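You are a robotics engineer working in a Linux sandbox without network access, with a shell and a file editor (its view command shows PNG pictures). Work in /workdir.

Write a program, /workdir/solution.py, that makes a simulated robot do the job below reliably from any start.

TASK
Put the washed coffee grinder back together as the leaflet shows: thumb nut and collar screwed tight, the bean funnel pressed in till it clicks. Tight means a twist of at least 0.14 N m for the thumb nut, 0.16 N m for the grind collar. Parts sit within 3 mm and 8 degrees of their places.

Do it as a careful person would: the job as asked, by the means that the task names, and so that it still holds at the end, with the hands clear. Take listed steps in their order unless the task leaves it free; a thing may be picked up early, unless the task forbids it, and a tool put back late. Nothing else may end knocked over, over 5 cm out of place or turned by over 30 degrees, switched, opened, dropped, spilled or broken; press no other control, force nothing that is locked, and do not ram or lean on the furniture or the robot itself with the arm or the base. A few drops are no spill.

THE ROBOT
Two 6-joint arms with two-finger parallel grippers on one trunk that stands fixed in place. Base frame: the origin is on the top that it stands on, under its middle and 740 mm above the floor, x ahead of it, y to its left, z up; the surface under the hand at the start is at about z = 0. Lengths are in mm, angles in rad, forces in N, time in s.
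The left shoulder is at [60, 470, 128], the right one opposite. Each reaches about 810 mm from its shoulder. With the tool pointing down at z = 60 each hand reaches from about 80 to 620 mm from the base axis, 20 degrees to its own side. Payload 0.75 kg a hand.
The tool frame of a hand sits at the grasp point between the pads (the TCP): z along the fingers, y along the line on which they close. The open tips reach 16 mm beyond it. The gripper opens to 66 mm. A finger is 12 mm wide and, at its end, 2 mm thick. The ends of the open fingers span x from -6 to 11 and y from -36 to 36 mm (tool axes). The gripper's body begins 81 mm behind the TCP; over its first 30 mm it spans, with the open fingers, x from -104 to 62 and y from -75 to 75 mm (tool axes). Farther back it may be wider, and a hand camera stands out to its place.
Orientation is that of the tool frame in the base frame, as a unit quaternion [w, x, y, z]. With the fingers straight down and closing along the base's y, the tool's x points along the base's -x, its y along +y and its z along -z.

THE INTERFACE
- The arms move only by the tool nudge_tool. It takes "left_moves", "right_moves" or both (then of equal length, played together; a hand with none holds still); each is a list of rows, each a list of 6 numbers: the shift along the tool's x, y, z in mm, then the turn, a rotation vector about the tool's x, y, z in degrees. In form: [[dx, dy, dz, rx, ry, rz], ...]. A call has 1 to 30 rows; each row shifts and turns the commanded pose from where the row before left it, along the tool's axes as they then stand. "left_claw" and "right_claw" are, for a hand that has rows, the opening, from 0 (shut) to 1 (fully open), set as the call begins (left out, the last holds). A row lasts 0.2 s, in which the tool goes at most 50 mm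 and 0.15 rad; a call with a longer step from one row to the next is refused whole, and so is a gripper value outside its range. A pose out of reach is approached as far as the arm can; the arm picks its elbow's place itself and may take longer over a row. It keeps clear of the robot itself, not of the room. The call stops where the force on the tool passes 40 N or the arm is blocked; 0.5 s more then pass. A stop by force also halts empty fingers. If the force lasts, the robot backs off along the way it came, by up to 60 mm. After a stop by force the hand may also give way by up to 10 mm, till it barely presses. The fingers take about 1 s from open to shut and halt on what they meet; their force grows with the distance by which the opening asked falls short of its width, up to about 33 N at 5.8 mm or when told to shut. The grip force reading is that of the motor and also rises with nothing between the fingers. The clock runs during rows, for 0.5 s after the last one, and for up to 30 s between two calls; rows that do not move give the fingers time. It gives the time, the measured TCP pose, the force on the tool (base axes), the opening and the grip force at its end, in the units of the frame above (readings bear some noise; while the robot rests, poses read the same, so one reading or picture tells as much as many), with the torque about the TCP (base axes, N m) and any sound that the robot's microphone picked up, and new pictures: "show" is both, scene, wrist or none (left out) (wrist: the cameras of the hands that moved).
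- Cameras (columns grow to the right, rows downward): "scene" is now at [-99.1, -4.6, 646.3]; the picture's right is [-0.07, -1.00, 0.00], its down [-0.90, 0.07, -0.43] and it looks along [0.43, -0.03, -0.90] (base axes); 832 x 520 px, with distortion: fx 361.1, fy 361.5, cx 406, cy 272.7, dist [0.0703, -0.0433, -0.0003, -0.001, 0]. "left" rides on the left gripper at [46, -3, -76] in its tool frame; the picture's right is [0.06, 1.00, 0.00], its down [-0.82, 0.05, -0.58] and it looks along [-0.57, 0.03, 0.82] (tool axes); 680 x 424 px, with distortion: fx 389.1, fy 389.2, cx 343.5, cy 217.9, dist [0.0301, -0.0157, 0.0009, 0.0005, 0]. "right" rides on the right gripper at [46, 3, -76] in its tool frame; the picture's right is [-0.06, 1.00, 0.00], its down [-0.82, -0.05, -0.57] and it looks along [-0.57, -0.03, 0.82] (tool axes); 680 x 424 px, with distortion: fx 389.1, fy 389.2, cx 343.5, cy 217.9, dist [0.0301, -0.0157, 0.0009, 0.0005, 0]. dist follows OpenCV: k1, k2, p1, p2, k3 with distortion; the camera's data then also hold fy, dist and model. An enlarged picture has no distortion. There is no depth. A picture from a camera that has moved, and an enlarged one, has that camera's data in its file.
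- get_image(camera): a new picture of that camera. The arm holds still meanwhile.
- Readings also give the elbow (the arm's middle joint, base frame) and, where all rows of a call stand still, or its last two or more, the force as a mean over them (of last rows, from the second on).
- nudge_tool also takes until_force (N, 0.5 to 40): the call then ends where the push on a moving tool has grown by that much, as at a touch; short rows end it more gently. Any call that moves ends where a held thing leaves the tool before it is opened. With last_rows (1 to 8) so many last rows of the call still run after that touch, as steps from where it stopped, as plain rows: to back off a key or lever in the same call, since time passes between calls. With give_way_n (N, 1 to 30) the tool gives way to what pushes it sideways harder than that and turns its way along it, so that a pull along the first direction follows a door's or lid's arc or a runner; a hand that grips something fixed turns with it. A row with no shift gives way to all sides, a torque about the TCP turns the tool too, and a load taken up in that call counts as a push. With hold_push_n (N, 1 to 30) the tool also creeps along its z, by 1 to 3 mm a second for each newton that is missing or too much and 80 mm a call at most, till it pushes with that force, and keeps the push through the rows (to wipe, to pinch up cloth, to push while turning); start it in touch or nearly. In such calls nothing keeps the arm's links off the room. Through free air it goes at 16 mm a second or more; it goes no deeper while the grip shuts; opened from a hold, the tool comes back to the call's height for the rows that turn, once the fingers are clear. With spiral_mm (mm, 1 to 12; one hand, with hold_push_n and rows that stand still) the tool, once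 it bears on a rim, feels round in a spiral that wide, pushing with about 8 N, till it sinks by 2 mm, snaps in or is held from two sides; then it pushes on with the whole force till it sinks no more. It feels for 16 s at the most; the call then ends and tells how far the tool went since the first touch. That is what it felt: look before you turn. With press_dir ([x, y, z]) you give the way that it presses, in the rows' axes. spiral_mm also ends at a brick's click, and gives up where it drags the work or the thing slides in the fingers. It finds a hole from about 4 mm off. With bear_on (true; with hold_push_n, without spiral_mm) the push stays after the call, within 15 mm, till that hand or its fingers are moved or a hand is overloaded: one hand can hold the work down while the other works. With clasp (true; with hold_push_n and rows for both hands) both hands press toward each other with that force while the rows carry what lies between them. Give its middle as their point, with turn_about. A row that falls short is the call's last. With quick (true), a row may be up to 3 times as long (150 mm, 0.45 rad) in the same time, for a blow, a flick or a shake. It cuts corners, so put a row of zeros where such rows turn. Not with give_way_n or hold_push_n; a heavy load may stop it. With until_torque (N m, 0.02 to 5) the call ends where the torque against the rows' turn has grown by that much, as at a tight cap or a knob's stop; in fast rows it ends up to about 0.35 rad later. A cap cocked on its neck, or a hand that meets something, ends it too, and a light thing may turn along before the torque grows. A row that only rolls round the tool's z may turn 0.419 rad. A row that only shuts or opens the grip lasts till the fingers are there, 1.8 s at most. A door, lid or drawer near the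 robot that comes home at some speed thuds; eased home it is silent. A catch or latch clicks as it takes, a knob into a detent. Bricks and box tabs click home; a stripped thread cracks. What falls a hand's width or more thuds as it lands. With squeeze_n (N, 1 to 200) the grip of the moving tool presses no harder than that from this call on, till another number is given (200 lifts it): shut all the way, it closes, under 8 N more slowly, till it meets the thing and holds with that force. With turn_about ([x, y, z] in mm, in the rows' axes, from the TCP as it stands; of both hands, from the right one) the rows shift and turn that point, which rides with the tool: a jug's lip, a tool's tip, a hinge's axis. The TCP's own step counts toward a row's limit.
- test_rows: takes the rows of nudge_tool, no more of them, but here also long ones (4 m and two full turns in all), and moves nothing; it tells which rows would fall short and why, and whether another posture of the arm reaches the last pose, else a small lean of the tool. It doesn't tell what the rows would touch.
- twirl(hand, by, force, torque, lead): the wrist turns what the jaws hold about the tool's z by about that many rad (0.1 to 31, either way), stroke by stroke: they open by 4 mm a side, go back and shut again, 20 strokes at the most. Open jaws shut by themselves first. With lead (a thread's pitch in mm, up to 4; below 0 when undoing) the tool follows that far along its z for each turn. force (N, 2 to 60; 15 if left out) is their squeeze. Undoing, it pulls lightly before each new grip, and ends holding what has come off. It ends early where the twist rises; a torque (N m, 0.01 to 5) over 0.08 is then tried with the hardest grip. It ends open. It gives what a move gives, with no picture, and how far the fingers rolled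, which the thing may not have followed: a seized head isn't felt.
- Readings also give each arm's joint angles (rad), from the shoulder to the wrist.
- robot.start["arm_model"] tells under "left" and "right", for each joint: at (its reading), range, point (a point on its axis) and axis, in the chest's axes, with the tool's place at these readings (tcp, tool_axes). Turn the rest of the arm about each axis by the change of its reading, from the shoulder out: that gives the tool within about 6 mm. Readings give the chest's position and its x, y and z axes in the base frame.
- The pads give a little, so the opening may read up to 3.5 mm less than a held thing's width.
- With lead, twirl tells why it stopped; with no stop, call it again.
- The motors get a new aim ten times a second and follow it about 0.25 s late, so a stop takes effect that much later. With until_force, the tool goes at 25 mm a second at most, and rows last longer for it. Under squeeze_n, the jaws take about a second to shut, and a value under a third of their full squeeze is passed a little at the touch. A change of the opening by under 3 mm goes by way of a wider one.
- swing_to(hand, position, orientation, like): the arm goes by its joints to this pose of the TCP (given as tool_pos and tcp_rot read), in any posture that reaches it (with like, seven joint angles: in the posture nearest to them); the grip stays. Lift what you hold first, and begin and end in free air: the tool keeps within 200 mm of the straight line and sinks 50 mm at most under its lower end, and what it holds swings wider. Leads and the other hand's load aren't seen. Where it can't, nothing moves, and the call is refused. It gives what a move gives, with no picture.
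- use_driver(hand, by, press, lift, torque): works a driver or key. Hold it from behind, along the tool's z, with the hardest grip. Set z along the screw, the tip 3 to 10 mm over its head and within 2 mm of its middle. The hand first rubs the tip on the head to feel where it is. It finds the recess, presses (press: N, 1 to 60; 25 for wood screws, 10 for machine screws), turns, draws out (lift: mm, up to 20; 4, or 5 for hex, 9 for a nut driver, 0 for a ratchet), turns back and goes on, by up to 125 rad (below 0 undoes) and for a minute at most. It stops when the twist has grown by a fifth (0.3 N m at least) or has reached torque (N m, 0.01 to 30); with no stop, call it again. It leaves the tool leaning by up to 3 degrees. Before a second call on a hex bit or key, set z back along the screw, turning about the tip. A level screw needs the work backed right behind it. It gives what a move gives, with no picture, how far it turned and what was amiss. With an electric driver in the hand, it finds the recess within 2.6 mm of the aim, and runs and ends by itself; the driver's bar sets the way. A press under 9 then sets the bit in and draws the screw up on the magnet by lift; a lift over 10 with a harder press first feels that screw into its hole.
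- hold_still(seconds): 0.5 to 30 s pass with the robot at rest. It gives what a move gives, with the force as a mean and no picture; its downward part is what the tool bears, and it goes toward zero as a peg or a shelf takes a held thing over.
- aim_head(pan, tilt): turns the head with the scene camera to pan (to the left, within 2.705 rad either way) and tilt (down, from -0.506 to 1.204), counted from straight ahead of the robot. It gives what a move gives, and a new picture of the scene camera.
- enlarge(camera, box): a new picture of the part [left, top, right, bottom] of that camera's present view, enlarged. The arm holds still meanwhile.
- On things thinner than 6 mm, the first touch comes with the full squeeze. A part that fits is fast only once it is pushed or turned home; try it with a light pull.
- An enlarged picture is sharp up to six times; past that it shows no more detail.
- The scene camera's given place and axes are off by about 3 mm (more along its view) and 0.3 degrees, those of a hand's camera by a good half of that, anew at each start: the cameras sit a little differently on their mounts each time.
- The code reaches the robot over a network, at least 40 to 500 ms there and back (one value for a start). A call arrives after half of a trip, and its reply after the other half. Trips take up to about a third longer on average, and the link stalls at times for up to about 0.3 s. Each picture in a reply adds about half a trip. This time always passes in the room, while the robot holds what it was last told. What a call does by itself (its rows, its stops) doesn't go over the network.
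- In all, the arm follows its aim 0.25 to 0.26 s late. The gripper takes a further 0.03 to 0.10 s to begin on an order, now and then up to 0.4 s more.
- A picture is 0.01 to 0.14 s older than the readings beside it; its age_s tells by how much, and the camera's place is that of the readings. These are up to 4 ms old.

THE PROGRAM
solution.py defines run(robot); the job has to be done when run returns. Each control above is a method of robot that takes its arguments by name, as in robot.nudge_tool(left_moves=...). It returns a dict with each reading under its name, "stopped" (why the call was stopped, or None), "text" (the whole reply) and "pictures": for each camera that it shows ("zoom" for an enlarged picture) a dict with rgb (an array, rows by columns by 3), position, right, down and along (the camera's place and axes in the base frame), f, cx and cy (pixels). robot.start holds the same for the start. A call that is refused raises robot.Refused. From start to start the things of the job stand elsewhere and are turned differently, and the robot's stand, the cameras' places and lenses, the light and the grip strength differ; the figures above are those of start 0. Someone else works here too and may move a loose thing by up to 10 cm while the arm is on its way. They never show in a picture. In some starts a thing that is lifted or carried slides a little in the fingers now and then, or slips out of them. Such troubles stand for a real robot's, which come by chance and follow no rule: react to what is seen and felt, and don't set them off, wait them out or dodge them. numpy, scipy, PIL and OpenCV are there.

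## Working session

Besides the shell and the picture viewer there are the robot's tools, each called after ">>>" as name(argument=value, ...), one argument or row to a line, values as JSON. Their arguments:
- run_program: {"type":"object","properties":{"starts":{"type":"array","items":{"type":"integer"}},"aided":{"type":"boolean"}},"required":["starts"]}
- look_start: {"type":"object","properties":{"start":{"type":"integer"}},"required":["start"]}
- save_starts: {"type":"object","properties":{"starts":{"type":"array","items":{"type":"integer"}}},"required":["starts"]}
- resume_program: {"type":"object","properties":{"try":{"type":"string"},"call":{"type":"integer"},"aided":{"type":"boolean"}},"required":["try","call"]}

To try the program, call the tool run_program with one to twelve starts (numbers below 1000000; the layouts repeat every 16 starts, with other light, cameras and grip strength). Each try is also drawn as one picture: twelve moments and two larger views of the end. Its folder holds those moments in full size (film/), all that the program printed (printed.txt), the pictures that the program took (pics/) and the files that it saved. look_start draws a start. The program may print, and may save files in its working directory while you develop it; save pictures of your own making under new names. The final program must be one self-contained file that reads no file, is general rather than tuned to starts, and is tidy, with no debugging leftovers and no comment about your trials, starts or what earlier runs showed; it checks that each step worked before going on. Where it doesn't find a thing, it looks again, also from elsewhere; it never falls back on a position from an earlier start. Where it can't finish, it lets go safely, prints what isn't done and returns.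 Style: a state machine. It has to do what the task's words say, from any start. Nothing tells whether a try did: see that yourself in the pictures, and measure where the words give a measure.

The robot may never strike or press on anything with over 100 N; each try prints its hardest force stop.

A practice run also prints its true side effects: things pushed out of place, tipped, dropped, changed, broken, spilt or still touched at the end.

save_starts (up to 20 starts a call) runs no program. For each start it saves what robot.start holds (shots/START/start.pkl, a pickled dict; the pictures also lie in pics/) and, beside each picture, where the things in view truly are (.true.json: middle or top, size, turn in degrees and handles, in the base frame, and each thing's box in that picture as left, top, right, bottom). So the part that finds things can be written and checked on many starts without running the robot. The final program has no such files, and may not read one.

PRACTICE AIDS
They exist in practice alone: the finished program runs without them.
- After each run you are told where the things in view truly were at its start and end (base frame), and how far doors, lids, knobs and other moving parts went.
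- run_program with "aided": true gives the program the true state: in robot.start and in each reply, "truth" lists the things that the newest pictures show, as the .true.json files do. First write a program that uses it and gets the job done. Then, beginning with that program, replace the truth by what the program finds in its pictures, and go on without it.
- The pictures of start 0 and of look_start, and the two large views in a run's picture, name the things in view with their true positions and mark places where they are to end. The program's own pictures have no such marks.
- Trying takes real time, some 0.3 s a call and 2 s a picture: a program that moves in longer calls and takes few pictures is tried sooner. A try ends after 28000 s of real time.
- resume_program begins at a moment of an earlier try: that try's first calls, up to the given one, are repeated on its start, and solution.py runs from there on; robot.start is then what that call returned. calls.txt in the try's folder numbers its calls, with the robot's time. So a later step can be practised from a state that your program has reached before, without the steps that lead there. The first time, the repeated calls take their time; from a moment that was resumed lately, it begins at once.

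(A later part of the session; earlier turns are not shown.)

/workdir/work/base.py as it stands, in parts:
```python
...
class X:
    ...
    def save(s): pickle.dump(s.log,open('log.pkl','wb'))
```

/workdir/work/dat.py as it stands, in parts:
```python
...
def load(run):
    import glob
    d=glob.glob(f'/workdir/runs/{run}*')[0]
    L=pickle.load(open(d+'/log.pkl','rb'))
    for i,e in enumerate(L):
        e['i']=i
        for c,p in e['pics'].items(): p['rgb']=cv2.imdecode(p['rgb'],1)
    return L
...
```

```bash
cd /workdir && cat src/b_shapes.py src/c_fit.py; cat work/dev.py work/p.sh work/from_nut.py
```

```text
# ---------------------------------------------------------------- shapes
# Every shape gives points on its edges as seen from an eye, with their
# tangents, and tells which points it hides from that eye.

GRAZE = 0.8


def along(a, b, step):
    a, b = np.asarray(a, float), np.asarray(b, float)
    n = max(1, int(round(norm(b - a) / step)))
    t = (np.arange(n)[:, None] + 0.5) / n
    return np.hstack([a + t * (b - a), np.tile(unit(b - a), (n, 1))])


def stack(blocks):
    return np.vstack(list(blocks) + [np.zeros((0, 6))])


class Lines:
    """Straight edges that hide nothing."""

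    def __init__(self, *paths):
        self.pairs = [pair for path in paths for pair in zip(path, path[1:])]

    def edges(self, eye, step):
        return stack(along(a, b, step) for a, b in self.pairs)

    def hides(self, points, eye):
        return np.zeros(len(points), bool)


class Lathe:
    """Surface of revolution through (radius, height[, 0 if that corner shows no edge])."""

    def __init__(self, profile, solid=True, outline=True):
        self.rings = [p[:2] for p in profile if p[0] > 0 and (len(p) < 3 or p[2])]
        self.rings = list(dict.fromkeys(self.rings))
        self.bands = [(*a[:2], *b[:2]) for a, b in zip(profile, profile[1:])]
        self.solid, self.outline = solid, outline

    def edges(self, eye, step):
        out = []
        for r, z in self.rings:
            n = max(12, int(2 * PI * r / step))
            a = (np.arange(n) + 0.5) * 2 * PI / n
            c, s = np.cos(a), np.sin(a)
            out.append(np.c_[r * c, r * s, 0 * c + z, -s, c, 0 * c])
        reach, toward = np.hypot(eye[0], eye[1]), np.arctan2(eye[1], eye[0])
        for r0, z0, r1, z1 in self.bands if self.outline else ():
            if abs(z1 - z0) < 1.5:
                continue
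            at_eye = r0 + (r1 - r0) * (eye[2] - z0) / (z1 - z0)
            if abs(at_eye) < reach:
                for side in (-1, 1):
                    a = toward + side * np.arccos(at_eye / reach)
                    c, s = np.cos(a), np.sin(a)
                    out.append(along((r0 * c, r0 * s, z0), (r1 * c, r1 * s, z1), step))
        return stack(out)

    def hides(self, points, eye):
        hit = np.zeros(len(points), bool)
        if not self.solid:
            return hit
        (x, y, z), (dx, dy, dz) = points.T, unit(eye - points).T
        far = norm(eye - points, axis=1)
        with np.errstate(all="ignore"):
            for r0, z0, r1, z1 in self.bands:
                if z0 == z1:
                    t = (z0 - z) / dz
                    r = np.hypot(x + t * dx, y + t * dy)
                    hit |= (t > GRAZE) & (t < far) & ((r - r0) * (r - r1) < 0)
                    continue
                k = (r1 - r0) / (z1 - z0)
                r = r0 + k * (z - z0)
                a = dx * dx + dy * dy - (k * dz) ** 2
                b = x * dx + y * dy - k * dz * r
                root = np.sqrt(b * b - a * (x * x + y * y - r * r))
                for t in ((root - b) / a, (-root - b) / a):
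                    hit |= (t > GRAZE) & (t < far) & ((z + t * dz - z0) * (z + t * dz - z1) < 0)
        return hit


class Block:
    """Convex solid between two matching polygons, with rounded edges if `radius` is set."""

    def __init__(self, low, high, radius=0.0, drawn=True):
        low, high = np.asarray(low, float), np.asarray(high, float)
        n, middle = len(low), (low.mean(0) + high.mean(0)) / 2
        faces = [low, high] + [np.array([low[i], low[(i + 1) % n], high[(i + 1) % n], high[i]])
                               for i in range(n)]
        normals = []
        for face in faces:
            normal = unit(np.cross(face, np.roll(face, -1, 0)).sum(0))
            normals.append(normal * np.sign(normal @ (face.mean(0) - middle)))
        self.normals = np.array(normals)
        self.offsets = np.array([v @ face.mean(0) for v, face in zip(normals, faces)])
        self.radius, self.sides = radius, []
        for i in range(n if drawn else 0):
            j = (i + 1) % n
            self.sides += [(low[i], low[j], 0, i + 2), (high[i], high[j], 1, i + 2),
                           (low[j], high[j], i + 2, j + 2)]

    def edges(self, eye, step):
        out = []
        facing = self.normals @ eye > self.offsets
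        for a, b, i, j in self.sides:
            if not self.radius:
                if facing[i] or facing[j]:
                    out.append(along(a, b, step))
            elif facing[i] != facing[j]:
                mean = unit(self.normals[i] + self.normals[j])
                inward = mean * self.radius / (mean @ self.normals[i])
                axis = unit(b - a)
                ray = eye - a + inward
                ray = ray - axis * (ray @ axis)
                side = unit(np.cross(axis, ray))
                sine = min(1.0, self.radius / norm(ray))
                normal = side * np.sign(side @ mean) * np.sqrt(1 - sine ** 2) + unit(ray) * sine
                move = normal * self.radius - inward
                trim = axis * min(self.radius, norm(b - a) / 3)
                out.append(along(a + move + trim, b + move - trim, step))
        return stack(out)

    def hides(self, points, eye):
        rays = eye - points
        slope = rays @ self.normals.T
        depth = self.offsets - 0.42 * self.radius - 0.1 - points @ self.normals.T
        t = depth / np.where(np.abs(slope) < 1e-9, 1e-9, slope)
        enter = np.where(slope < 0, t, 0).max(1).clip(0)
        leave = np.where(slope >= 0, t, 1).min(1).clip(None, 1)
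        return leave > enter

    def distance(self, points):
        return (points @ self.normals.T - self.offsets).max(-1)


def box(xs, ys, zs, radius=0.0, drawn=True):
    corners = [(xs[0], ys[0]), (xs[1], ys[0]), (xs[1], ys[1]), (xs[0], ys[1])]
    return Block(*[[(x, y, z) for x, y in corners] for z in zs], radius, drawn)


def post(radius, low, high, top_radius=None):
    """A twelve-sided stand-in for a cylinder or cone."""
    a = np.arange(12) * PI / 6
    return Block(*[np.c_[1.02 * r * np.cos(a), 1.02 * r * np.sin(a), 0 * a + z]
                   for r, z in ((radius, low), (top_radius or radius, high))], drawn=False)


def square(half, z):
    return [(half, half, z), (-half, half, z), (-half, -half, z), (half, -half, z), (half, half, z)]


class Group:
    """Shapes together, each alone or as (shape, pose)."""

    def __init__(self, *members):
        pairs = [m if isinstance(m, tuple) else (m, np.eye(4)) for m in members]
        self.members = [(shape, t, inv(t)) for shape, t in pairs]

    def edges(self, eye, step):
        out = []
        for shape, t, back in self.members:
            e = shape.edges(apply(back, eye), step)
            out.append(np.hstack([apply(t, e[:, :3]), e[:, 3:] @ t[:3, :3].T]))
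        return stack(out)

    def hides(self, points, eye):
        hit = np.zeros(len(points), bool)
        for shape, _, back in self.members:
            hit |= shape.hides(apply(back, points), apply(back, eye))
        return hit

    def distance(self, points):
        return np.min([shape.distance(apply(back, points)) for shape, _, back in self.members], 0)


class Cover:
    """A shape that only hides things."""

    def __init__(self, shape):
        self.hides = shape.hides

    def edges(self, eye, step):
        return stack([])


# ---------------------------------------------------------------- fitting shapes to pictures

class View:
    """A picture, with the camera's pose in whatever frame the fit is made in."""

    def __init__(self, picture):
        self.rgb = np.asarray(picture["rgb"])
        self.height, self.width = self.rgb.shape[:2]
        self.tone = np.sqrt(self.rgb.astype(np.float32) + 4) * 16
        self.focal = np.array([picture["f"], picture.get("fy", picture["f"])], float)
        self.centre = np.array([picture["cx"], picture["cy"]], float)
        self.dist = np.asarray(picture.get("dist", np.zeros(5)), float)
        u, _, vt = np.linalg.svd(np.c_[picture["right"], picture["down"], picture["along"]])
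        self.pose = pose(u @ vt, picture["position"])
        self.blockers = []
        self._slopes = {}

    def pixels(self, local):
        """Pixels of points in the camera's frame; those out of its field land far outside."""
        flat = local[..., :2] / np.maximum(local[..., 2:], 1e-3)
        x, y = flat[..., 0], flat[..., 1]
        r2 = np.minimum(x * x + y * y, 2.2)
        k1, k2, p1, p2, k3 = self.dist
        scale = 1 + r2 * (k1 + r2 * (k2 + r2 * k3))
        bent = np.stack([x * scale + 2 * p1 * x * y + p2 * (r2 + 2 * x * x),
                         y * scale + 2 * p2 * x * y + p1 * (r2 + 2 * y * y)], -1)
        return bent * self.focal + self.centre

    def project(self, points):
        return self.pixels(apply(inv(self.pose), points))

    def rays(self, pixels):
        flat = cv2.undistortPoints(((pixels - self.centre) / self.focal).reshape(-1, 1, 2),
                                   np.eye(3), self.dist).reshape(-1, 2)
        return np.c_[flat, np.ones(len(flat))] @ self.pose[:3, :3].T

    def on_level(self, pixels, z):
        rays = self.rays(np.asarray(pixels, float))
        return self.pose[:3, 3] + rays * ((z - self.pose[2, 3]) / rays[:, 2])[:, None]

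    def inside(self, pixels, margin=3):
        return ((pixels >= margin) & (pixels < (self.width - margin, self.height - margin))).all(-1)

    def sees(self, points):
        free = self.inside(self.project(points))
        for shape in self.blockers:
            free[free] = ~shape.hides(points[free], self.pose[:3, 3])
        return free

    def slopes(self, blur):
        """Edge strength (0 to 1) across each of eight directions, for edges up to `blur` off."""
        if blur not in self._slopes:
            fine = cv2.GaussianBlur(self.tone, (0, 0), 1.1)
            sharp = fine - 0.8 * cv2.GaussianBlur(self.tone, (0, 0), 4)
            gx, gy = (cv2.Sobel(sharp, cv2.CV_32F, *d, scale=1 / 8) for d in ((1, 0), (0, 1)))
            xx, xy, yy = (cv2.GaussianBlur((a * b).mean(2), (0, 0), 0.7)
                          for a, b in ((gx, gx), (gx, gy), (gy, gy)))
            floor = max(0.5, 6 * float(np.median(xx + yy)))
            maps = []
            for a in np.arange(8) * PI / 8:
                c, s = np.cos(a), np.sin(a)
                across = c * c * xx + 2 * c * s * xy + s * s * yy
                strength = np.maximum(3 * across - 2 * (xx + yy), 0) / (xx + yy + floor)
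                strength = strength.astype(np.float32)
                if blur > 1:
                    strength = cv2.dilate(strength, cv2.getStructuringElement(
                        cv2.MORPH_ELLIPSE, (2 * (blur // 2) + 1,) * 2))
                maps.append(cv2.GaussianBlur(strength, (0, 0), 0.4 * blur + 0.2))
            self._slopes[blur] = np.array(maps)
        return self._slopes[blur]


def visible_edges(view, shape, at, gap=7.0, most=700):
    """Edge points of a shape at a pose that a view can see, about `gap` pixels apart."""
    local = inv(view.pose) @ at
    eye = inv(local)[:3, 3]
    rough = apply(local, shape.edges(eye, 12.0)[:, :3])
    rough = rough[view.inside(view.pixels(rough), -60)]
    if not len(rough):
        return stack([])
    edges = shape.edges(eye, max(0.6, gap * np.percentile(rough[:, 2], 30) / view.focal[0]))
    edges = edges[view.sees(apply(at, edges[:, :3]))]
    edges = edges[~shape.hides(edges[:, :3], eye)]
    edges = edges[np.abs((unit(eye - edges[:, :3]) * edges[:, 3:]).sum(1)) < 0.97]
    return edges[np.linspace(0, len(edges) - 1, min(most, len(edges))).astype(int)]


def drawn(view, edges, at):
    """Pixels and picture normals of edge points."""
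    local = inv(view.pose) @ at
    pixels = view.pixels(apply(local, edges[:, :3]))
    tangent = unit(view.pixels(apply(local, edges[:, :3] + 0.1 * edges[:, 3:])) - pixels)
    return pixels, np.c_[-tangent[:, 1], tangent[:, 0]]


def direction_bins(normals):
    return np.round(np.arctan2(normals[..., 1], normals[..., 0]) * 8 / PI).astype(int) % 8


def nearest_edges(view, pixels, normals, reach):
    """Offset along each normal to the most likely picture edge, and that edge's weight."""
    pace = max(0.5, reach / 12)
    steps = np.arange(-np.ceil(reach / pace) - 8, np.ceil(reach / pace) + 9) * pace
    tangents = np.c_[normals[:, 1], -normals[:, 0]]
    profile = 0
    for side in (-2.4, -1.2, 0, 1.2, 2.4):
        grid = ((pixels + side * tangents)[:, None] + steps[:, None] * normals[:, None])
        profile = profile + cv2.remap(view.tone, grid.astype(np.float32), None, cv2.INTER_LINEAR,
                                      borderMode=cv2.BORDER_REPLICATE) / 5
    smooth = cv2.GaussianBlur(profile, (9, 1), max(0.7, 0.6 / pace))
    slope = norm(smooth[:, 2:] - smooth[:, :-2], axis=2) / (2 * min(pace, 1.0))
    left, middle, right = slope[:, 6:-8], slope[:, 7:-7], slope[:, 8:-6]
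    rise = np.maximum(middle - np.minimum(slope[:, 1:-13], slope[:, 13:-1]), 0)
    strength = np.where((middle >= left) & (middle > right), rise ** 2 / (rise ** 2 + 6.0), 0)
    steps = steps[8:-8]
    liking = strength * middle ** 0.25 * np.exp(-(steps / (0.8 * reach)) ** 2)
    pick = np.arange(len(pixels)), liking.argmax(1)
    bend = np.minimum(left[pick] - 2 * middle[pick] + right[pick], -1e-6)
    fraction = np.clip(0.5 * (left[pick] - right[pick]) / bend, -0.5, 0.5)
    return steps[pick[1]] + fraction * pace, strength[pick]


def pixel_jacobian(view, edges, at, normals):
    """How far each edge point moves along its normal with a twist in the shape's frame."""
    local = inv(view.pose) @ at
    p = apply(local, edges[:, :3])
    pull = np.c_[normals, -(normals * p[:, :2]).sum(1) / p[:, 2]] * (view.focal[0] / p[:, 2:])
    pull = pull @ local[:3, :3]
    return np.hstack([pull, np.cross(edges[:, :3], pull)])


class Fit:
    """A fitted pose, its covariance, and the share of the shape's edges found there."""

    def __init__(self, guess, at, cov, support, count, surprise):
        self.guess, self.pose, self.cov, self.support = guess, at, cov, support
        self.count, self.surprise = count, surprise

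    def found(self):
        return self.support * self.count

    def merit(self):
        return self.support * min(1.0, self.count / 40) - 0.002 * self.surprise

    def holds(self, least):
        return self.support >= least and self.count >= 25 and self.surprise < 45


def refine(view, shape, guess, cov, start=None, reaches=(8, 5, 3, 2, 1.5)):
    """Pulls a shape onto the edges in a view, starting near `guess` with covariance `cov`."""
    at, prior = guess if start is None else start, inv(cov)
    for stage, reach in enumerate(reaches):
        if stage == 0 or reach == 3:
            edges = visible_edges(view, shape, at)
        if not len(edges):
            return Fit(guess, guess, cov, 0.0, 0, 0.0)
        pixels, normals = drawn(view, edges, at)
        offset, strength = nearest_edges(view, pixels, normals, reach)
        jac = pixel_jacobian(view, edges, at, normals)
        away, step = to_twist(inv(guess) @ at), np.zeros(6)
        for scale in reach * np.array([1.0, 0.6, 0.4, 0.3, 0.3]):
            weight = strength / (1 + ((offset - jac @ step) / scale) ** 2) ** 2
            weight = weight / (2.0 + 0.5 * reach ** 2)
            info = prior + jac.T @ (jac * weight[:, None])
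            step = np.linalg.solve(info, jac.T @ (weight * offset) - prior @ away)
        at = at @ from_twist(step)
    support = np.mean(strength * np.exp(-((offset - jac @ step) / 1.3) ** 2))
    away = to_twist(inv(guess) @ at)
    return Fit(guess, at, inv(info), support, len(edges), float(away @ prior @ away))


def edge_scores(view, edges, at, moves, blur):
    """How well the picture bears out some edge points when they are moved by so many pixels."""
    pixels, normals = drawn(view, edges, at)
    spots = np.round(pixels).astype(np.int32) + np.round(moves[..., None, :]).astype(np.int32)
    x, y = spots[..., 0].clip(0, view.width - 1), spots[..., 1].clip(0, view.height - 1)
    found = view.slopes(blur)[direction_bins(normals), y, x]
    return np.where((x == spots[..., 0]) & (y == spots[..., 1]), found, 0.15).mean(-1)


def peaks(score, count):
    tops = np.argwhere(score >= cv2.dilate(score.astype(np.float32), np.ones((3, 3))) - 1e-6)
    return [tuple(top) for top in sorted(tops, key=lambda top: -score[tuple(top)])[:count]]


def proposals(view, shape, guess, cov):
    """Likely poses of a shape among all that `cov` allows around a guess: (score, pose)."""
    edges = visible_edges(view, shape, guess, most=200)
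    if len(edges) < 8:
        return []
    root = np.linalg.cholesky(cov)
    flow = np.array([pixel_jacobian(view, edges, guess, np.tile(axis, (len(edges), 1))) @ root
                     for axis in np.eye(2)])
    slide = flow.mean(1)
    scatter = slide @ slide.T + np.eye(2)
    reach = np.minimum(3 * np.sqrt(np.diag(scatter)), 260)
    pace = int(np.clip(reach.max() / 40, 1, 3)) * 2
    grid = np.stack(np.meshgrid(*[np.arange(-(r // pace), r // pace + 1) * pace for r in reach]), -1)
    unlikely = ((grid @ inv(scatter)) * grid).sum(-1)
    # The two strongest ways in which the outline changes without sliding are tried step by step.
    still = np.linalg.svd(slide)[2][2:]
    _, sizes, modes = np.linalg.svd(flow.reshape(-1, 6) @ still.T / np.sqrt(len(edges)), False)
    steps = [np.linspace(-2.5, 2.5, 2 * n + 1) if n else [0.0]
             for n in np.minimum(2.5 * sizes[:2] / (pace + 2), (5, 2)).astype(int)]
    found = []
    for amounts in itertools.product(*steps):
        change = amounts @ modes[:2] @ still
        score = edge_scores(view, edges, guess @ from_twist(root @ change), grid, pace + 1)
        score = score - 0.004 * (unlikely + change @ change)
        found += [(score[top], guess @ from_twist(root @ (change + slide.T @ inv(scatter) @ grid[top])))
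                  for top in peaks(score, 3)]
    return found


def search(view, shape, guess, cov, turns=(0,)):
    """Like refine, but first looks over all the poses that `cov` allows, at each of some turns."""
    starts = sorted(((score, guess @ rot_z(turn), start) for turn in turns
                     for score, start in proposals(view, shape, guess @ rot_z(turn), cov)),
                    key=lambda s: -s[0])[:4]
    fits = [refine(view, shape, at, cov, start) for score, at, start in starts if score > 0.7 * starts[0][0]]
    fits.append(refine(view, shape, guess, cov))
    best = max(fits, key=Fit.merit)
    return max(best, refine(view, shape, best.guess, cov, best.pose, (20, 14, 8, 5, 3, 2, 1.5)), key=Fit.merit)


def likeliest_turn(view, shape, at, period):
    """The turn about its axis at which the edges that tell a round shape's turn are seen best."""
    def score(turn):
        edges = visible_edges(view, shape, at @ rot_z(turn), gap=3, most=2000)
        circling = np.cross(unit(edges[:, :3] * (1, 1, 0)), edges[:, 3:])[:, 2]
        edges = edges[np.abs(circling) < 0.999]
        if not len(edges):
            return 0.0
        offset, strength = nearest_edges(view, *drawn(view, edges, at @ rot_z(turn)), 2)
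        return np.sum(strength * np.exp(-(offset / 1.5) ** 2) - 0.4)

    turns = np.arange(0, period, 3 * DEG)
    scores = np.array([score(turn) for turn in turns])
    best = turns[scores.argmax()]
    return wrap(best, period), scores.max() - scores[np.abs(wrap(turns - best, period)) > 12 * DEG].max()




# ================= DEV HARNESS =================
import pickle, traceback, time
np.set_printoptions(precision=1,suppress=True,linewidth=200)
def tw(T):
    v=to_twist(T);return np.r_[v[:3],v[3:]/DEG]
def truth_pose(t):
    return shift(t['centre'][0],t['centre'][1],t['foot_top_z'][0])@rot_z((t['yaw']+90*(t['name'] in('leaflet','grinder body')))*DEG)
class Spy:
    def __init__(s,robot):
        s.robot=robot;s.start=robot.start;s.Refused=robot.Refused;s.log=[];s.truth={};s.n=0;s.t=0;s.seen=[];s.keep('start',{},s.start)
    def keep(s,name,k,r):
        if r.get('pictures'): s.seen=[t['name'] for t in r.get('truth',[])]
        for t in r.get('truth',[]): s.truth[t['name']]=t
        s.t=r.get('time',s.t)
        e={a:b for a,b in r.items() if a not in('pictures','text')}
        e['pictures']={c:{a:(b if a!='rgb' else int(np.asarray(b).sum())) for a,b in p.items()} for c,p in r.get('pictures',{}).items()}
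        s.log.append((name,k,e))
        odd={a:b for a,b in r.items() if not a.startswith(('left_','right_','chest','head')) and 'allow a turn' not in a and 'it has an f' not in a and a not in('taken','stops so far') and a not in('pictures','text','time','truth','arm_model') and (a!='stopped' or b)}
        if odd and s.n and name=='nudge_tool': say('   !!',{a:b for a,b in odd.items() if not a.startswith('stopped in')})
    def __getattr__(s,name):
        def f(**k):
            s.n+=1
            try: r=getattr(s.robot,name)(**k)
            except s.Refused as e: s.log.append((name,k,str(e)));say('REFUSED',e);raise
            s.keep(name,k,r);return r
        return f
SPY=JOB=None
TRACE=open('trace.txt','w')
def say(*a): print('#%d %.0fs'%(SPY.n,SPY.t),*a,file=TRACE,flush=True)
_fit=Rig.fit
def fit_(s,view,shape,place,slack=0.,**k):
    guess=place();cov=s.belief.scatter(lambda:inv(view.camera())@place())+spread(.15,.1)+slack
    fit=_fit(s,view,shape,place,slack,**k)
    name=next((t.name for t in s.carrier if t.shape is shape),'fingers')
    d=tw(inv(guess)@fit.pose)
    if not(name=='fingers' and fit.support>.6): say('   fit',name,'wide' if np.any(slack) else '','%.2f n%d s%.0f'%(fit.support,fit.count,fit.surprise),d)
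    SPY.log.append(('fit',dict(n=SPY.n,name=name,sum=int(view.rgb.sum()),cam=view.pose,guess=guess,cov=cov,wide=bool(np.any(slack)),pose=fit.pose,support=fit.support,
        things={t.name:s.where(t) for t in s.carrier},held=[t.name for t,c in s.carrier.items() if isinstance(c,Arm)],tools={a.side:(s.tool(a),a.gap) for a in s.arms},truth=dict(SPY.truth),seen=SPY.seen),None))
    return fit
Rig.fit=fit_
def traced(cls,name,after):
    f=getattr(cls,name)
    @functools.wraps(f)
    def g(s,*a,**k):
        r=f(s,*a,**k);after(s,r,*a,**k);return r
    setattr(cls,name,g)
def wrench(s,arm): return 'F',s.reply[arm.side+'_ft_force'],'M',s.reply[arm.side+'_moment'],'gap',arm.gap
traced(Rig,'set_gap',lambda s,r,arm,gap,*a,**k:say('   gap',round(gap,1),'->',arm.gap,s.reply[arm.side+'_gripper_force'],'z %.1f'%s.tool(arm)[2,3]))
traced(Rig,'roll',lambda s,r,arm,*a,**k:say('   roll %.2f'%arm.joints[5],r,'tilt %.1f'%(180-tilt_of(s.tool(arm))/DEG),'z %.1f'%s.tool(arm)[2,3],'screwed %.2f'%JOB.screwed,'twist %.2f'%s.twist(arm),'gap',arm.gap))
traced(Rig,'read_turn',lambda s,r,*a,**k:r or say('   turn unclear'))
def tell(j,part):
    t=SPY.truth.get(part.name);b=SPY.truth.get('grinder body')
    if t and b and part.name in SPY.seen: say('   TRUTH',part.name,np.array(t['centre'][:2])-apply(truth_pose(b),part.seat[:3,3])[:2],t['foot_top_z'],'yaw',t['yaw'],'tilt',t['tilt'],'| body',b['centre'],b['yaw'],b['tilt'])
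traced(Job,'plan',lambda j,r:say('=====',j.part.name,j.arm.side,'at',j.rig.where(j.part)[:3,3],'tilt',round(tilt_of(j.rig.where(j.part))/DEG),'lean',round(j.grip.lean/DEG),'skew',j.grip.skew/DEG,'rest',None if j.rest is None else j.rest[:2,3]))
traced(Job,'sight',lambda j,r:(say('   sighted',j.on_grinder()[:3,3]-j.part.seat[:3,3]*(1,1,0),'doubt %.2f'%j.doubt()),tell(j,j.part)))
traced(Job,'align',lambda j,r:say('   aligned',j.on_grinder()[:3,3]-j.part.seat[:3,3]*(1,1,0)))
traced(Job,'survey',lambda j,r:say('   missing',[p.name for p in j.missing()],LEAFLET in j.rig.carrier))
def state(name):
    f=getattr(Job,name)
    @functools.wraps(f)
    def g(j):
        say('--',name);part=j.todo[0] if j.todo else None
        try: r=f(j)
        except Trouble as e:
            say('TROUBLE',name,e)
            if part: tell(j,part)
            raise
        if name in('check','reach_thread','inspect') and part in j.rig.carrier:
            at=inv(j.rig.where(BODY))@j.rig.where(part)
            say('   seated',part.name,at[:3,3]-part.seat[:3,3],'tilt %.1f'%(tilt_of(at)/DEG));tell(j,part)
        return r
    setattr(Job,name,g)
for n in 'survey calibrate seek choose tick_off approach hover take set_down carry align insert click_in blocked let_go reach_thread regrip slacken catch_thread screw wind_back tighten inspect check press_seal recover put_back review finish'.split():
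    if hasattr(Job,n): state(n)
def run(robot):
    global SPY,JOB
    if len(robot.start.get('pictures',{}))<3 or 'arm_model' not in robot.start:
        print([k for k in robot.start],list(robot.start.get('pictures',{})))
        robot.start['pictures']={c:robot.get_image(camera=c)['pictures'][c] for c in('scene','left','right')}
        robot.start.setdefault('arm_model',{s:{'point':[0,[60,y,0]]} for s,y in(('left',470),('right',-470))})
    SPY=Spy(robot);JOB=Job(SPY)
    try:
        if 'SETUP' in globals(): SETUP(JOB)
        JOB.run()
    except Exception: print(traceback.format_exc()[-1500:]);say(traceback.format_exc())
    print('time',SPY.t,'calls',SPY.n)
    if type(robot).__name__!='Replay': pickle.dump(SPY.log,open('log.pkl','wb'))

_drive=Rig.drive
def drive(s,arm,path,pace=45,free=True,**o):
    q0,sag=arm.joints,arm.sag
    _drive(s,arm,path,pace,free,**o);r=True
    SPY.log.append(('drive',dict(side=arm.side,q0=q0,goal=path[-1] if len(path) else q0,aim=arm.aim,sag=sag,q=arm.joints,free=free,ok=r,held=getattr(s.held(arm),'name',None)),None))
    if not free and s.held(arm): say('   push',len(path),JOB.on_grinder()[:3,3]-JOB.part.seat[:3,3]*(1,1,0),*wrench(s,arm))
    return r
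Rig.drive=drive
traced(Rig,'bear',lambda s,r,arm,depth=0:say('   bear',depth,'z %.1f'%s.tool(arm)[2,3],*wrench(s,arm)))
p () 
{ 
    awk -v a=$2 -v b=$3 '{n=substr($1,2)+0} n>=a&&n<=b' runs/$1/trace.txt | cut -c1-${4:-150}
}
def SETUP(job):
    global find_body
    done=PARTS[:4];job.todo=PARTS[4:];old=find_body
    def find_body(rig,view):
        ok=old(rig,view)
        for p in done: rig.note(p,p.seat,spread(.5,1),BODY)
        return ok
    tick=Job.tick_off
    def tick_off(j):
        tick(j)
        return j.finish
    Job.tick_off=tick_off
```

```bash
cd /workdir && tail -75 runs/024_start84/trace.txt | cut -c1-220; ls runs/024_start84 runs/024_start84/pics | tail -30
```

```text
#493 952s    TRUTH finger guard [0.9 0. ] [243.0, 298.0] yaw -54.0 tilt 0 | body [375.0, 40.0, 99.0] -90.0 0
#499 960s    aligned [ -0.4  -0.1 241.3]
#499 960s -- insert
#500 962s    push 2 [  0.8   0.3 234.4] F [9.1, -11.6, 5.9] M [0.25, 0.09, -0.03] gap 12.5
#501 964s    push 2 [  1.1   0.2 228.6] F [6.9, -6.0, 2.3] M [-0.01, 0.07, -0.03] gap 12.5
#502 966s    push 2 [  0.2   0.8 225.1] F [9.2, -9.5, 4.3] M [0.11, 0.21, -0.04] gap 12.5
#502 966s -- let_go
#503 967s    bear 0 z 282.4 F [2.3, -2.0, -1.4] M [-0.06, -0.14, 0.04] gap 12.5
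#504 968s    gap 24 -> 24.4 0.0 z 281.8
#505 971s -- check
#506 972s    fit grinder body  0.00 n0 s0 [-0. -0. -0. -0. -0.  0.]
#506 972s    fit bean funnel  0.66 n281 s0 [ 0.  -0.2 -0.2  0.   0.  -0. ]
#506 972s    fit finger guard  0.83 n61 s1 [ 0.2  0.1 -0.   0.3  0.5  0. ]
#506 972s    fit finger guard wide 0.85 n60 s0 [ 0.7 -0.4 -0.5  0.5  0.5  0. ]
#506 972s    seated finger guard [0.1 0.1 0. ] tilt 0.5
#506 972s    TRUTH finger guard [-0.1  0. ] [225.0, 280.0] yaw -54.0 tilt 0 | body [375.0, 40.0, 99.0] -90.0 0
#506 972s -- tick_off
#506 972s -- choose
#507 980s ===== funnel lid right at [ 367.2 -337.1   -0. ] tilt 0 lean 48 skew [0. 0. 0.] rest None
#507 980s -- approach
#508 981s    gap 39.0 -> 39.5 0.0 z 299.5
#510 984s    fit funnel lid  0.79 n136 s1 [ 1.4  0.2 -1.1 -0.  -0.1  0.1]
#510 984s    fit funnel lid wide 0.80 n136 s0 [ 1.5  0.2 -1.1 -0.1  0.1  0. ]
#510 984s -- hover
#512 989s    fit funnel lid  0.80 n158 s0 [-0.  -0.   0.2 -0.1  0.   0. ]
#512 989s    fit funnel lid wide 0.81 n155 s0 [-0.   0.   0.2 -0.1  0.   0. ]
#512 989s -- take
#515 994s    bear 0 z 32.2 F [0.1, 0.8, -2.1] M [0.11, -0.08, -0.01] gap 39.5
#516 995s    gap 0 -> 20.3 32.8 z 32.3
#518 998s    fit funnel lid  0.76 n172 s1 [ 0.2  0.6  0.3 -0.3  0.4 -0.1]
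#518 998s    fit funnel lid wide 0.76 n172 s0 [ 0.3  0.6  0.3 -0.3  0.5 -0. ]
#518 998s -- carry
#519 998s    fit grinder body  0.81 n488 s0 [ 0.  0. -0. -0.  0. -0.]
#519 998s    fit grinder body wide 0.83 n470 s0 [ 0.  0. -0. -0.  0. -0.]
#521 1008s -- align
#522 1009s    fit funnel lid  0.72 n172 s0 [ 0.  0. -0.  0.  0. -0.]
#522 1009s    fit funnel lid wide 0.72 n171 s0 [ 0.1  0.1 -0.   0.   0.  -0. ]
#522 1009s    fit grinder body  0.00 n0 s0 [-0.  0. -0.  0.  0. -0.]
#522 1009s    fit finger guard  0.00 n0 s0 [-0.  0.  0. -0.  0. -0.]
#522 1009s    fit bean funnel  0.00 n0 s0 [-0.  0.  0.  0.  0.  0.]
#523 1009s    fit grinder body  0.82 n57 s0 [ 0.  0.  0. -0.  0.  0.]
#523 1009s    fit finger guard  0.54 n189 s1 [-0.   0.3  0.2 -0.  -0.2  0. ]
#523 1009s    fit bean funnel  0.65 n378 s0 [ 0.  0.  0. -0.  0.  0.]
#523 1009s    fit funnel lid  0.75 n145 s1 [-1.9 -2.5 -2.5 -0.2 -0.3 -0.1]
#523 1009s    sighted [  1.6   1.  302.2] doubt 2.58
#523 1009s    TRUTH funnel lid [-0.1  1. ] [303.0, 336.0] yaw 178.0 tilt 1 | body [375.0, 40.0, 99.0] -90.0 0
#526 1015s    fit funnel lid  0.73 n172 s0 [ 0.   0.  -0.  -0.1  0.1  0. ]
#526 1015s    fit funnel lid wide 0.74 n172 s0 [ 0.   0.  -0.  -0.1  0.1 -0. ]
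#526 1015s    fit grinder body  0.00 n0 s0 [ 0.  0.  0. -0.  0. -0.]
#526 1015s    fit finger guard  0.00 n0 s0 [ 0.  0. -0.  0.  0.  0.]
#526 1015s    fit bean funnel  0.00 n0 s0 [ 0.  0.  0. -0. -0.  0.]
#527 1015s    fit grinder body  0.74 n71 s0 [ 0.  0. -0. -0.  0.  0.]
#527 1015s    fit finger guard  0.54 n183 s0 [-0.   0.   0.   0.  -0.1  0. ]
#527 1015s    fit bean funnel  0.65 n353 s0 [ 0.  0.  0. -0.  0.  0.]
#527 1015s    fit funnel lid  0.83 n129 s0 [-1.6 -0.4 -1.2  0.2  0.  -0.1]
#527 1015s    sighted [  0.9   0.2 293.9] doubt 3.00
#527 1015s    TRUTH funnel lid [-2.1  0. ] [296.0, 329.0] yaw 179.0 tilt 1 | body [375.0, 40.0, 99.0] -90.0 0
#528 1018s    aligned [  0.3   0.2 288.3]
#528 1018s -- insert
#529 1020s    push 2 [  0.2   0.4 282. ] F [10.2, 13.1, 6.9] M [-0.22, 0.11, -0.01] gap 20.3
#529 1020s -- let_go
#530 1021s    bear 0 z 314.2 F [-3.1, -4.7, -5.4] M [0.21, -0.16, -0.03] gap 20.3
#531 1022s    gap 31 -> 31.2 0.2 z 318.8
#532 1024s -- check
#533 1025s    fit grinder body  0.00 n0 s0 [ 0. -0.  0. -0. -0.  0.]
#533 1025s    fit finger guard  0.00 n0 s0 [ 0.  0.  0. -0. -0. -0.]
#533 1025s    fit bean funnel  0.00 n0 s0 [-0. -0.  0. -0. -0.  0.]
#534 1025s    fit grinder body  0.69 n103 s0 [ 0.  0. -0. -0.  0.  0.]
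#534 1025s    fit funnel lid  0.50 n185 s3 [ 0.2 -0.2  0.9  0.3  1.2 -0. ]
#534 1025s    fit funnel lid wide 0.79 n190 s1 [-1.  -0.6  2.8 -0.9  3.9  0. ]
#534 1025s    seated funnel lid [-1.  -0.6  2.8] tilt 4.0
#534 1025s    TRUTH funnel lid [-2.1 -1. ] [277.0, 318.0] yaw 179.0 tilt 4 | body [375.0, 40.0, 99.0] -90.0 0
#534 1025s -- tick_off
#534 1025s -- choose
#534 1025s -- finish
536_zoom.json
536_zoom.png
539_left.json
539_left.png
540_zoom.json
540_zoom.png
543_left.json
543_left.png
556_left.json
556_left.png
561_right.json
561_right.png
563_right.json
563_right.png
569_right.json
569_right.png
570_zoom.json
570_zoom.png
573_right.json
573_right.png
574_zoom.json
574_zoom.png
577_right.json
577_right.png
578_zoom.json
578_zoom.png
584_right.json
584_right.png
585_zoom.json
585_zoom.png
```

```bash
cd /workdir && python -c "
from PIL import Image
a=[Image.open('runs/024_start84/pics/'+n).convert('RGB').resize((680,424)) for n in ['577_right.png','578_zoom.png','584_right.png','585_zoom.png']]
o=Image.new('RGB',(1360,848))
for i,x in enumerate(a): o.paste(x,((i%2)*680,(i//2)*424))
o.save('pics/o.png')"; grep -h "===== funnel lid" runs/01[89]*/trace.txt runs/02[24]*/trace.txt | awk '{for(i=1;i<=NF;i++) if($i=="lean") print $(i+1)}' | sort | uniq -c
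```

```text
     13 0
      3 16
     15 24
     24 32
      9 40
      1 48
```

View /workdir/pics/o.png

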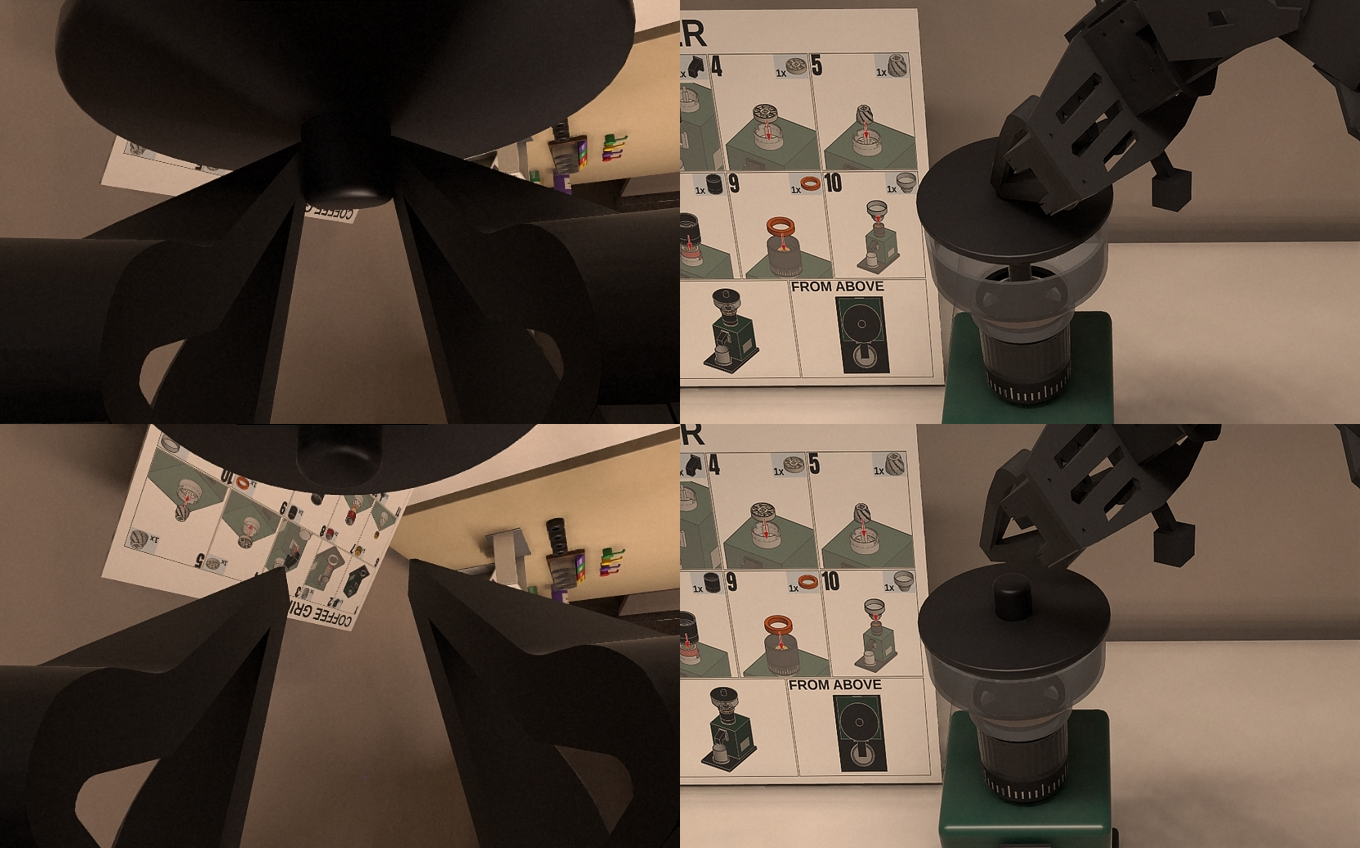

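```bash
cd /workdir && for d in runs/01[3-9]_* runs/02[0-4]_*; do f=$d/trace.txt; [ -f $f ] && grep -H -B3 -A2 "slipped out" $f | grep -E "slipped|TRUTH|\-\- " | cut -c1-190; done | head -150; ls runs | wc -l
```

```text
runs/017_start33/trace.txt:#182 568s TROUBLE insert a part slipped out of the fingers
runs/017_start33/trace.txt-#182 568s    TRUTH sweeper wheel [-0.1  0. ] [155.0, 164.0] yaw 3.0 tilt 0 | body [325.0, 40.0, 99.0] -90.0 0
runs/017_start33/trace.txt-#182 568s -- recover
runs/018_start51/trace.txt-#248 498s -- set_down
runs/018_start51/trace.txt:#249 507s TROUBLE set_down a part slipped out of the fingers
runs/018_start51/trace.txt-#249 507s    TRUTH ring burr [-46.1 172. ] [0.0, 23.0] yaw 46.0 tilt 0 | body [225.0, 40.0, 99.0] -90.0 0
runs/018_start51/trace.txt-#249 507s -- recover
runs/018_start51/trace.txt:#474 939s TROUBLE carry a part slipped out of the fingers
runs/018_start51/trace.txt-#474 939s    TRUTH funnel lid [ -80.1 -197. ] [0.0, 31.0] yaw -118.0 tilt 0 | body [225.0, 40.0, 99.0] -90.0 0
runs/018_start51/trace.txt-#474 939s -- recover
runs/019_start65/trace.txt-#133 284s -- take
runs/019_start65/trace.txt:#140 294s TROUBLE take a part slipped out of the fingers
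runs/019_start65/trace.txt-#140 294s    TRUTH cone burr [-120.1 -124. ] [0.0, 22.0] yaw 48.0 tilt 0 | body [325.0, 40.0, 99.0] -90.0 0
runs/019_start65/trace.txt-#140 294s -- recover
runs/022_start74/trace.txt:#285 607s TROUBLE carry a part slipped out of the fingers
runs/022_start74/trace.txt-#285 607s    TRUTH ring burr [-46.1 210. ] [0.0, 23.0] yaw -26.0 tilt 180 | body [325.0, 40.0, 99.0] -90.0 0
runs/022_start74/trace.txt-#285 607s -- recover
runs/022_start78/trace.txt:#37 115s TROUBLE take a part slipped out of the fingers
runs/022_start78/trace.txt-#37 115s    TRUTH dosing cup [-143.8  -99. ] [0.0, 62.0] yaw 17.0 tilt 0 | body [375.0, 40.0, 99.0] -90.0 0
runs/022_start78/trace.txt-#37 115s -- recover
runs/022_start78/trace.txt:#429 1008s TROUBLE take a part slipped out of the fingers
runs/022_start78/trace.txt-#429 1008s    TRUTH silicone seal [-223.1  308. ] [0.0, 9.0] yaw -143.0 tilt 0 | body [375.0, 40.0, 99.0] -90.0 0
runs/022_start78/trace.txt-#429 1008s -- recover
runs/024_start89/trace.txt:#32 85s TROUBLE take a part slipped out of the fingers
runs/024_start89/trace.txt-#32 85s    TRUTH dosing cup [ -68.8 -219. ] [0.0, 62.0] yaw -173.0 tilt 0 | body [325.0, 90.0, 99.0] -90.0 0
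runs/024_start89/trace.txt-#32 85s -- recover
107grep: warning: stray \ before -
grep: warning: stray \ before -
grep: warning: stray \ before -
grep: warning: stray \ before -
grep: warning: stray \ before -
grep: warning: stray \ before -
grep: warning: stray \ before -
grep: warning: stray \ before -
grep: warning: stray \ before -
grep: warning: stray \ before -
grep: warning: stray \ before -
grep: warning: stray \ before -
grep: warning: stray \ before -
grep: warning: stray \ before -
grep: warning: stray \ before -
grep: warning: stray \ before -
grep: warning: stray \ before -
grep: warning: stray \ before -
grep: warning: stray \ before -
grep: warning: stray \ before -
grep: warning: stray \ before -
grep: warning: stray \ before -
grep: warning: stray \ before -
grep: warning: stray \ before -
grep: warning: stray \ before -
grep: warning: stray \ before -
grep: warning: stray \ before -
grep: warning: stray \ before -
grep: warning: stray \ before -
grep: warning: stray \ before -
grep: warning: stray \ before -
grep: warning: stray \ before -
grep: warning: stray \ before -
grep: warning: stray \ before -
grep: warning: stray \ before -
grep: warning: stray \ before -
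grep: warning: stray \ before -
grep: warning: stray \ before -
grep: warning: stray \ before -
grep: warning: stray \ before -
grep: warning: stray \ before -
grep: warning: stray \ before -
grep: warning: stray \ before -
grep: warning: stray \ before -
grep: warning: stray \ before -
grep: warning: stray \ before -
grep: warning: stray \ before -
grep: warning: stray \ before -
grep: warning: stray \ before -
grep: warning: stray \ before -
grep: warning: stray \ before -
grep: warning: stray \ before -
grep: warning: stray \ before -
grep: warning: stray \ before -
grep: warning: stray \ before -
grep: warning: stray \ before -
grep: warning: stray \ before -
grep: warning: stray \ before -
grep: warning: stray \ before -
grep: warning: stray \ before -
grep: warning: stray \ before -
grep: warning: stray \ before -
grep: warning: stray \ before -
grep: warning: stray \ before -
grep: warning: stray \ before -
grep: warning: stray \ before -
grep: warning: stray \ before -
grep: warning: stray \ before -
grep: warning: stray \ before -
grep: warning: stray \ before -
grep: warning: stray \ before -
grep: warning: stray \ before -
grep: warning: stray \ before -
grep: warning: stray \ before -
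grep: warning: stray \ before -
grep: warning: stray \ before -
grep: warning: stray \ before -
grep: warning: stray \ before -
grep: warning: stray \ before -
grep: warning: stray \ before -
grep: warning: stray \ before -
grep: warning: stray \ before -
grep: warning: stray \ before -
grep: warning: stray \ before -
grep: warning: stray \ before -
grep: warning: stray \ before -
grep: warning: stray \ before -
grep: warning: stray \ before -
grep: warning: stray \ before -
grep: warning: stray \ before -
grep: warning: stray \ before -
grep: warning: stray \ before -
grep: warning: stray \ before -
grep: warning: stray \ before -
grep: warning: stray \ before -
grep: warning: stray \ before -
grep: warning: stray \ before -
grep: warning: stray \ before -
grep: warning: stray \ before -
grep: warning: stray \ before -
grep: warning: stray \ before -
grep: warning: stray \ before -
grep: warning: stray \ before -
grep: warning: stray \ before -
grep: warning: stray \ before -
grep: warning: stray \ before -
grep: warning: stray \ before -
grep: warning: stray \ before -
grep: warning: stray \ before -
grep: warning: stray \ before -
grep: warning: stray \ before -
grep: warning: stray \ before -
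grep: warning: stray \ before -
grep: warning: stray \ before -
grep: warning: stray \ before -
grep: warning: stray \ before -
grep: warning: stray \ before -
grep: warning: stray \ before -
grep: warning: stray \ before -
grep: warning: stray \ before -
grep: warning: stray \ before -
grep: warning: stray \ before -
grep: warning: stray \ before -
grep: warning: stray \ before -
grep: warning: stray \ before -
grep: warning: stray \ before -
grep: warning: stray \ before -
grep: warning: stray \ before -
grep: warning: stray \ before -
grep: warning: stray \ before -
grep: warning: stray \ before -
grep: warning: stray \ before -
grep: warning: stray \ before -
grep: warning: stray \ before -
```

```bash
cd /workdir && grep -h "TROUBLE" runs/018*/trace.txt runs/019*/trace.txt runs/022*/trace.txt runs/024*/trace.txt | cut -d' ' -f3- | sort | uniq -c | sort -rn; cat runs/022_start74/printed.txt | head -80
```

```text
      9 TROUBLE set_down there is no clear way
      4 TROUBLE take a part slipped out of the fingers
      3 TROUBLE take the arm was stopped
      3 TROUBLE hover the cone burr is not where it was seen
      3 TROUBLE check the ring burr does not sit right
      3 TROUBLE approach the cone burr is not where it was seen
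      2 TROUBLE take the fingers did not close on the ring burr
      2 TROUBLE hover the sweeper wheel is not where it was seen
      2 TROUBLE hover the grounds chute is not where it was seen
      2 TROUBLE hover the finger guard is not where it was seen
      2 TROUBLE check the funnel lid does not sit right
      2 TROUBLE check the bean funnel does not sit right
      2 TROUBLE carry the finger guard cannot be put in as it is held
      2 TROUBLE carry a part slipped out of the fingers
      2 TROUBLE approach the dosing cup is not where it was seen
      2 TROUBLE approach the arm was stopped
      1 TROUBLE tighten the fingers were stopped
      1 TROUBLE take the fingers did not close on the finger guard
      1 TROUBLE take the bean funnel does not lie right in the hand
      1 TROUBLE survey the arm was stopped
      1 TROUBLE set_down a part slipped out of the fingers
      1 TROUBLE regrip the fingers did not close on the thumb nut
      1 TROUBLE reach_thread the thumb nut is not on its thread
      1 TROUBLE hover the dosing cup is not where it was seen
      1 TROUBLE check the silicone seal does not sit right
      1 TROUBLE approach the grind collar is not where it was seen
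The dosing cup is in place.
The grounds chute is in place.
The sweeper wheel is in place.
The cone burr is in place.
The thumb nut withstands 0.22 N m.
The thumb nut is in place.
Trouble: a part slipped out of the fingers
Trouble: the ring burr does not sit right
Trouble: the ring burr does not sit right
Trouble: the fingers did not close on the ring burr
Trouble: the ring burr does not sit right
The ring burr is in place.
The grind collar withstands 0.36 N m.
The grind collar is in place.
The silicone seal is in place.
The bean funnel is in place.
The finger guard is in place.
Trouble: the arm was stopped
The funnel lid is in place.
The grinder is put together.
time 1630.0 calls 744
```

```bash
cd /workdir && cat > work/t40.py <<'E'
import pickle,sys,numpy as np,glob
np.set_printoptions(precision=1,suppress=True,linewidth=200)
for d in sorted(glob.glob('runs/*')):
    try: log=pickle.load(open(d+'/log.pkl','rb'))
    except Exception: continue
    prev=None;closed={}
    for i,e in enumerate(log):
        if len(e)!=3 or not isinstance(e[2],dict): continue
        name,k,r=e
        for s in('left','right'):
            if isinstance(k,dict) and k.get(s+'_claw')==0: closed[s]=(r.get('time'),r.get(s+'_tool_pos'))
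        if 'left the tool' in str(r.get('stopped')):
            s='left' if 'left_moves' in k else 'right'
            print(d,s,'grip',closed.get(s),'t',r['time'],'pos',r[s+'_tool_pos'],'from',prev and prev.get(s+'_tool_pos'),prev and prev.get('time'),'rows',len(k[s+'_moves']),{a:b for a,b in r.items() if a.startswith(('stopped in','heard'))},'gap',r[s+'_finger_gap'])
        if 'left_tool_pos' in r: prev=r
E
python work/t40.py
```

```text
runs/009_start9 left grip (54.3, [265.1, 439.8, 24.9]) t 57.1 pos [265.2, 441.3, 56.1] from [265.1, 439.8, 24.9] 54.3 rows 5 {'stopped in row 5 (left hand)': 'the held thing left the tool; the commanded pose is now the measured one'} gap 0.0
runs/013_start32 left grip (307.1, [429.3, 135.7, 20.9]) t 309.8 pos [427.7, 136.0, 46.1] from [427.5, 136.2, 45.8] 308.9 rows 1 {'stopped in row 1 (left hand)': 'the held thing left the tool; the commanded pose is now the measured one'} gap 0.0
runs/013_start33 right grip (93.7, [192.9, -229.9, 61.7]) t 99.5 pos [232.0, -122.5, 120.4] from [191.0, -230.3, 91.5] 96.5 rows 15 {'stopped in row 7 (right hand)': 'the held thing left the tool; the commanded pose is now the measured one'} gap 0.0
runs/013_start45 left grip (713.7, [380.9, 75.8, 22.9]) t 720.3 pos [254.5, 131.5, 70.8] from [381.0, 76.7, 47.1] 716.6 rows 25 {'stopped in row 9 (left hand)': 'the held thing left the tool; the commanded pose is now the measured one'} gap 0.0
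runs/017_start33 left grip (534.0, [250.9, 240.5, 20.9]) t 568.1 pos [360.5, 40.9, 202.5] from [361.2, 40.1, 209.5] 563.2 rows 26 {'stopped in row 21 (left hand)': 'the held thing left the tool; the commanded pose is now the measured one'} gap 10.6
runs/018_start51 left grip (495.5, [399.6, 83.8, 18.9]) t 507.1 pos [233.1, 239.9, 58.1] from [399.6, 83.7, 47.1] 498.3 rows 27 {'stopped in row 27 (left hand)': 'the held thing left the tool; the commanded pose is now the measured one'} gap 0.0
runs/018_start51 left grip (931.3, [190.5, -146.8, 25.5]) t 938.6 pos [181.7, -158.1, 155.7] from [191.8, -147.3, 51.2] 934.1 rows 30 {'stopped in row 7 (left hand)': 'the held thing left the tool; the commanded pose is now the measured one'} gap 0.0
runs/019_start65 left grip (291.2, [233.7, -92.6, 23.6]) t 294.2 pos [231.8, -91.3, 50.8] from [231.7, -91.0, 49.3] 293.1 rows 1 {'stopped in row 1 (left hand)': 'the held thing left the tool; the commanded pose is now the measured one'} gap 0.0
runs/022_start74 left grip (597.4, [342.8, 213.5, 32.0]) t 607.0 pos [337.2, 177.1, 210.2] from [343.1, 213.9, 60.7] 600.4 rows 30 {'stopped in row 10 (left hand)': 'the held thing left the tool; the commanded pose is now the measured one'} gap 0.0
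runs/022_start78 left grip (111.3, [173.8, -60.3, 60.8]) t 115.0 pos [174.0, -59.4, 91.3] from [173.8, -59.1, 90.8] 113.7 rows 1 {'stopped in row 1 (left hand)': 'the held thing left the tool; the commanded pose is now the measured one'} gap 0.0
runs/022_start78 left grip (1005.4, [187.9, 342.1, 21.4]) t 1008.3 pos [187.4, 341.7, 51.8] from [187.9, 342.1, 21.4] 1005.4 rows 5 {'stopped in row 5 (left hand)': 'the held thing left the tool; the commanded pose is now the measured one'} gap 0.0
runs/024_start89 left grip (82.4, [197.3, -131.8, 53.8]) t 85.2 pos [197.2, -131.4, 82.9] from [197.1, -131.5, 82.4] 84.4 rows 1 {'stopped in row 1 (left hand)': 'the held thing left the tool; the commanded pose is now the measured one'} gap 0.0
```

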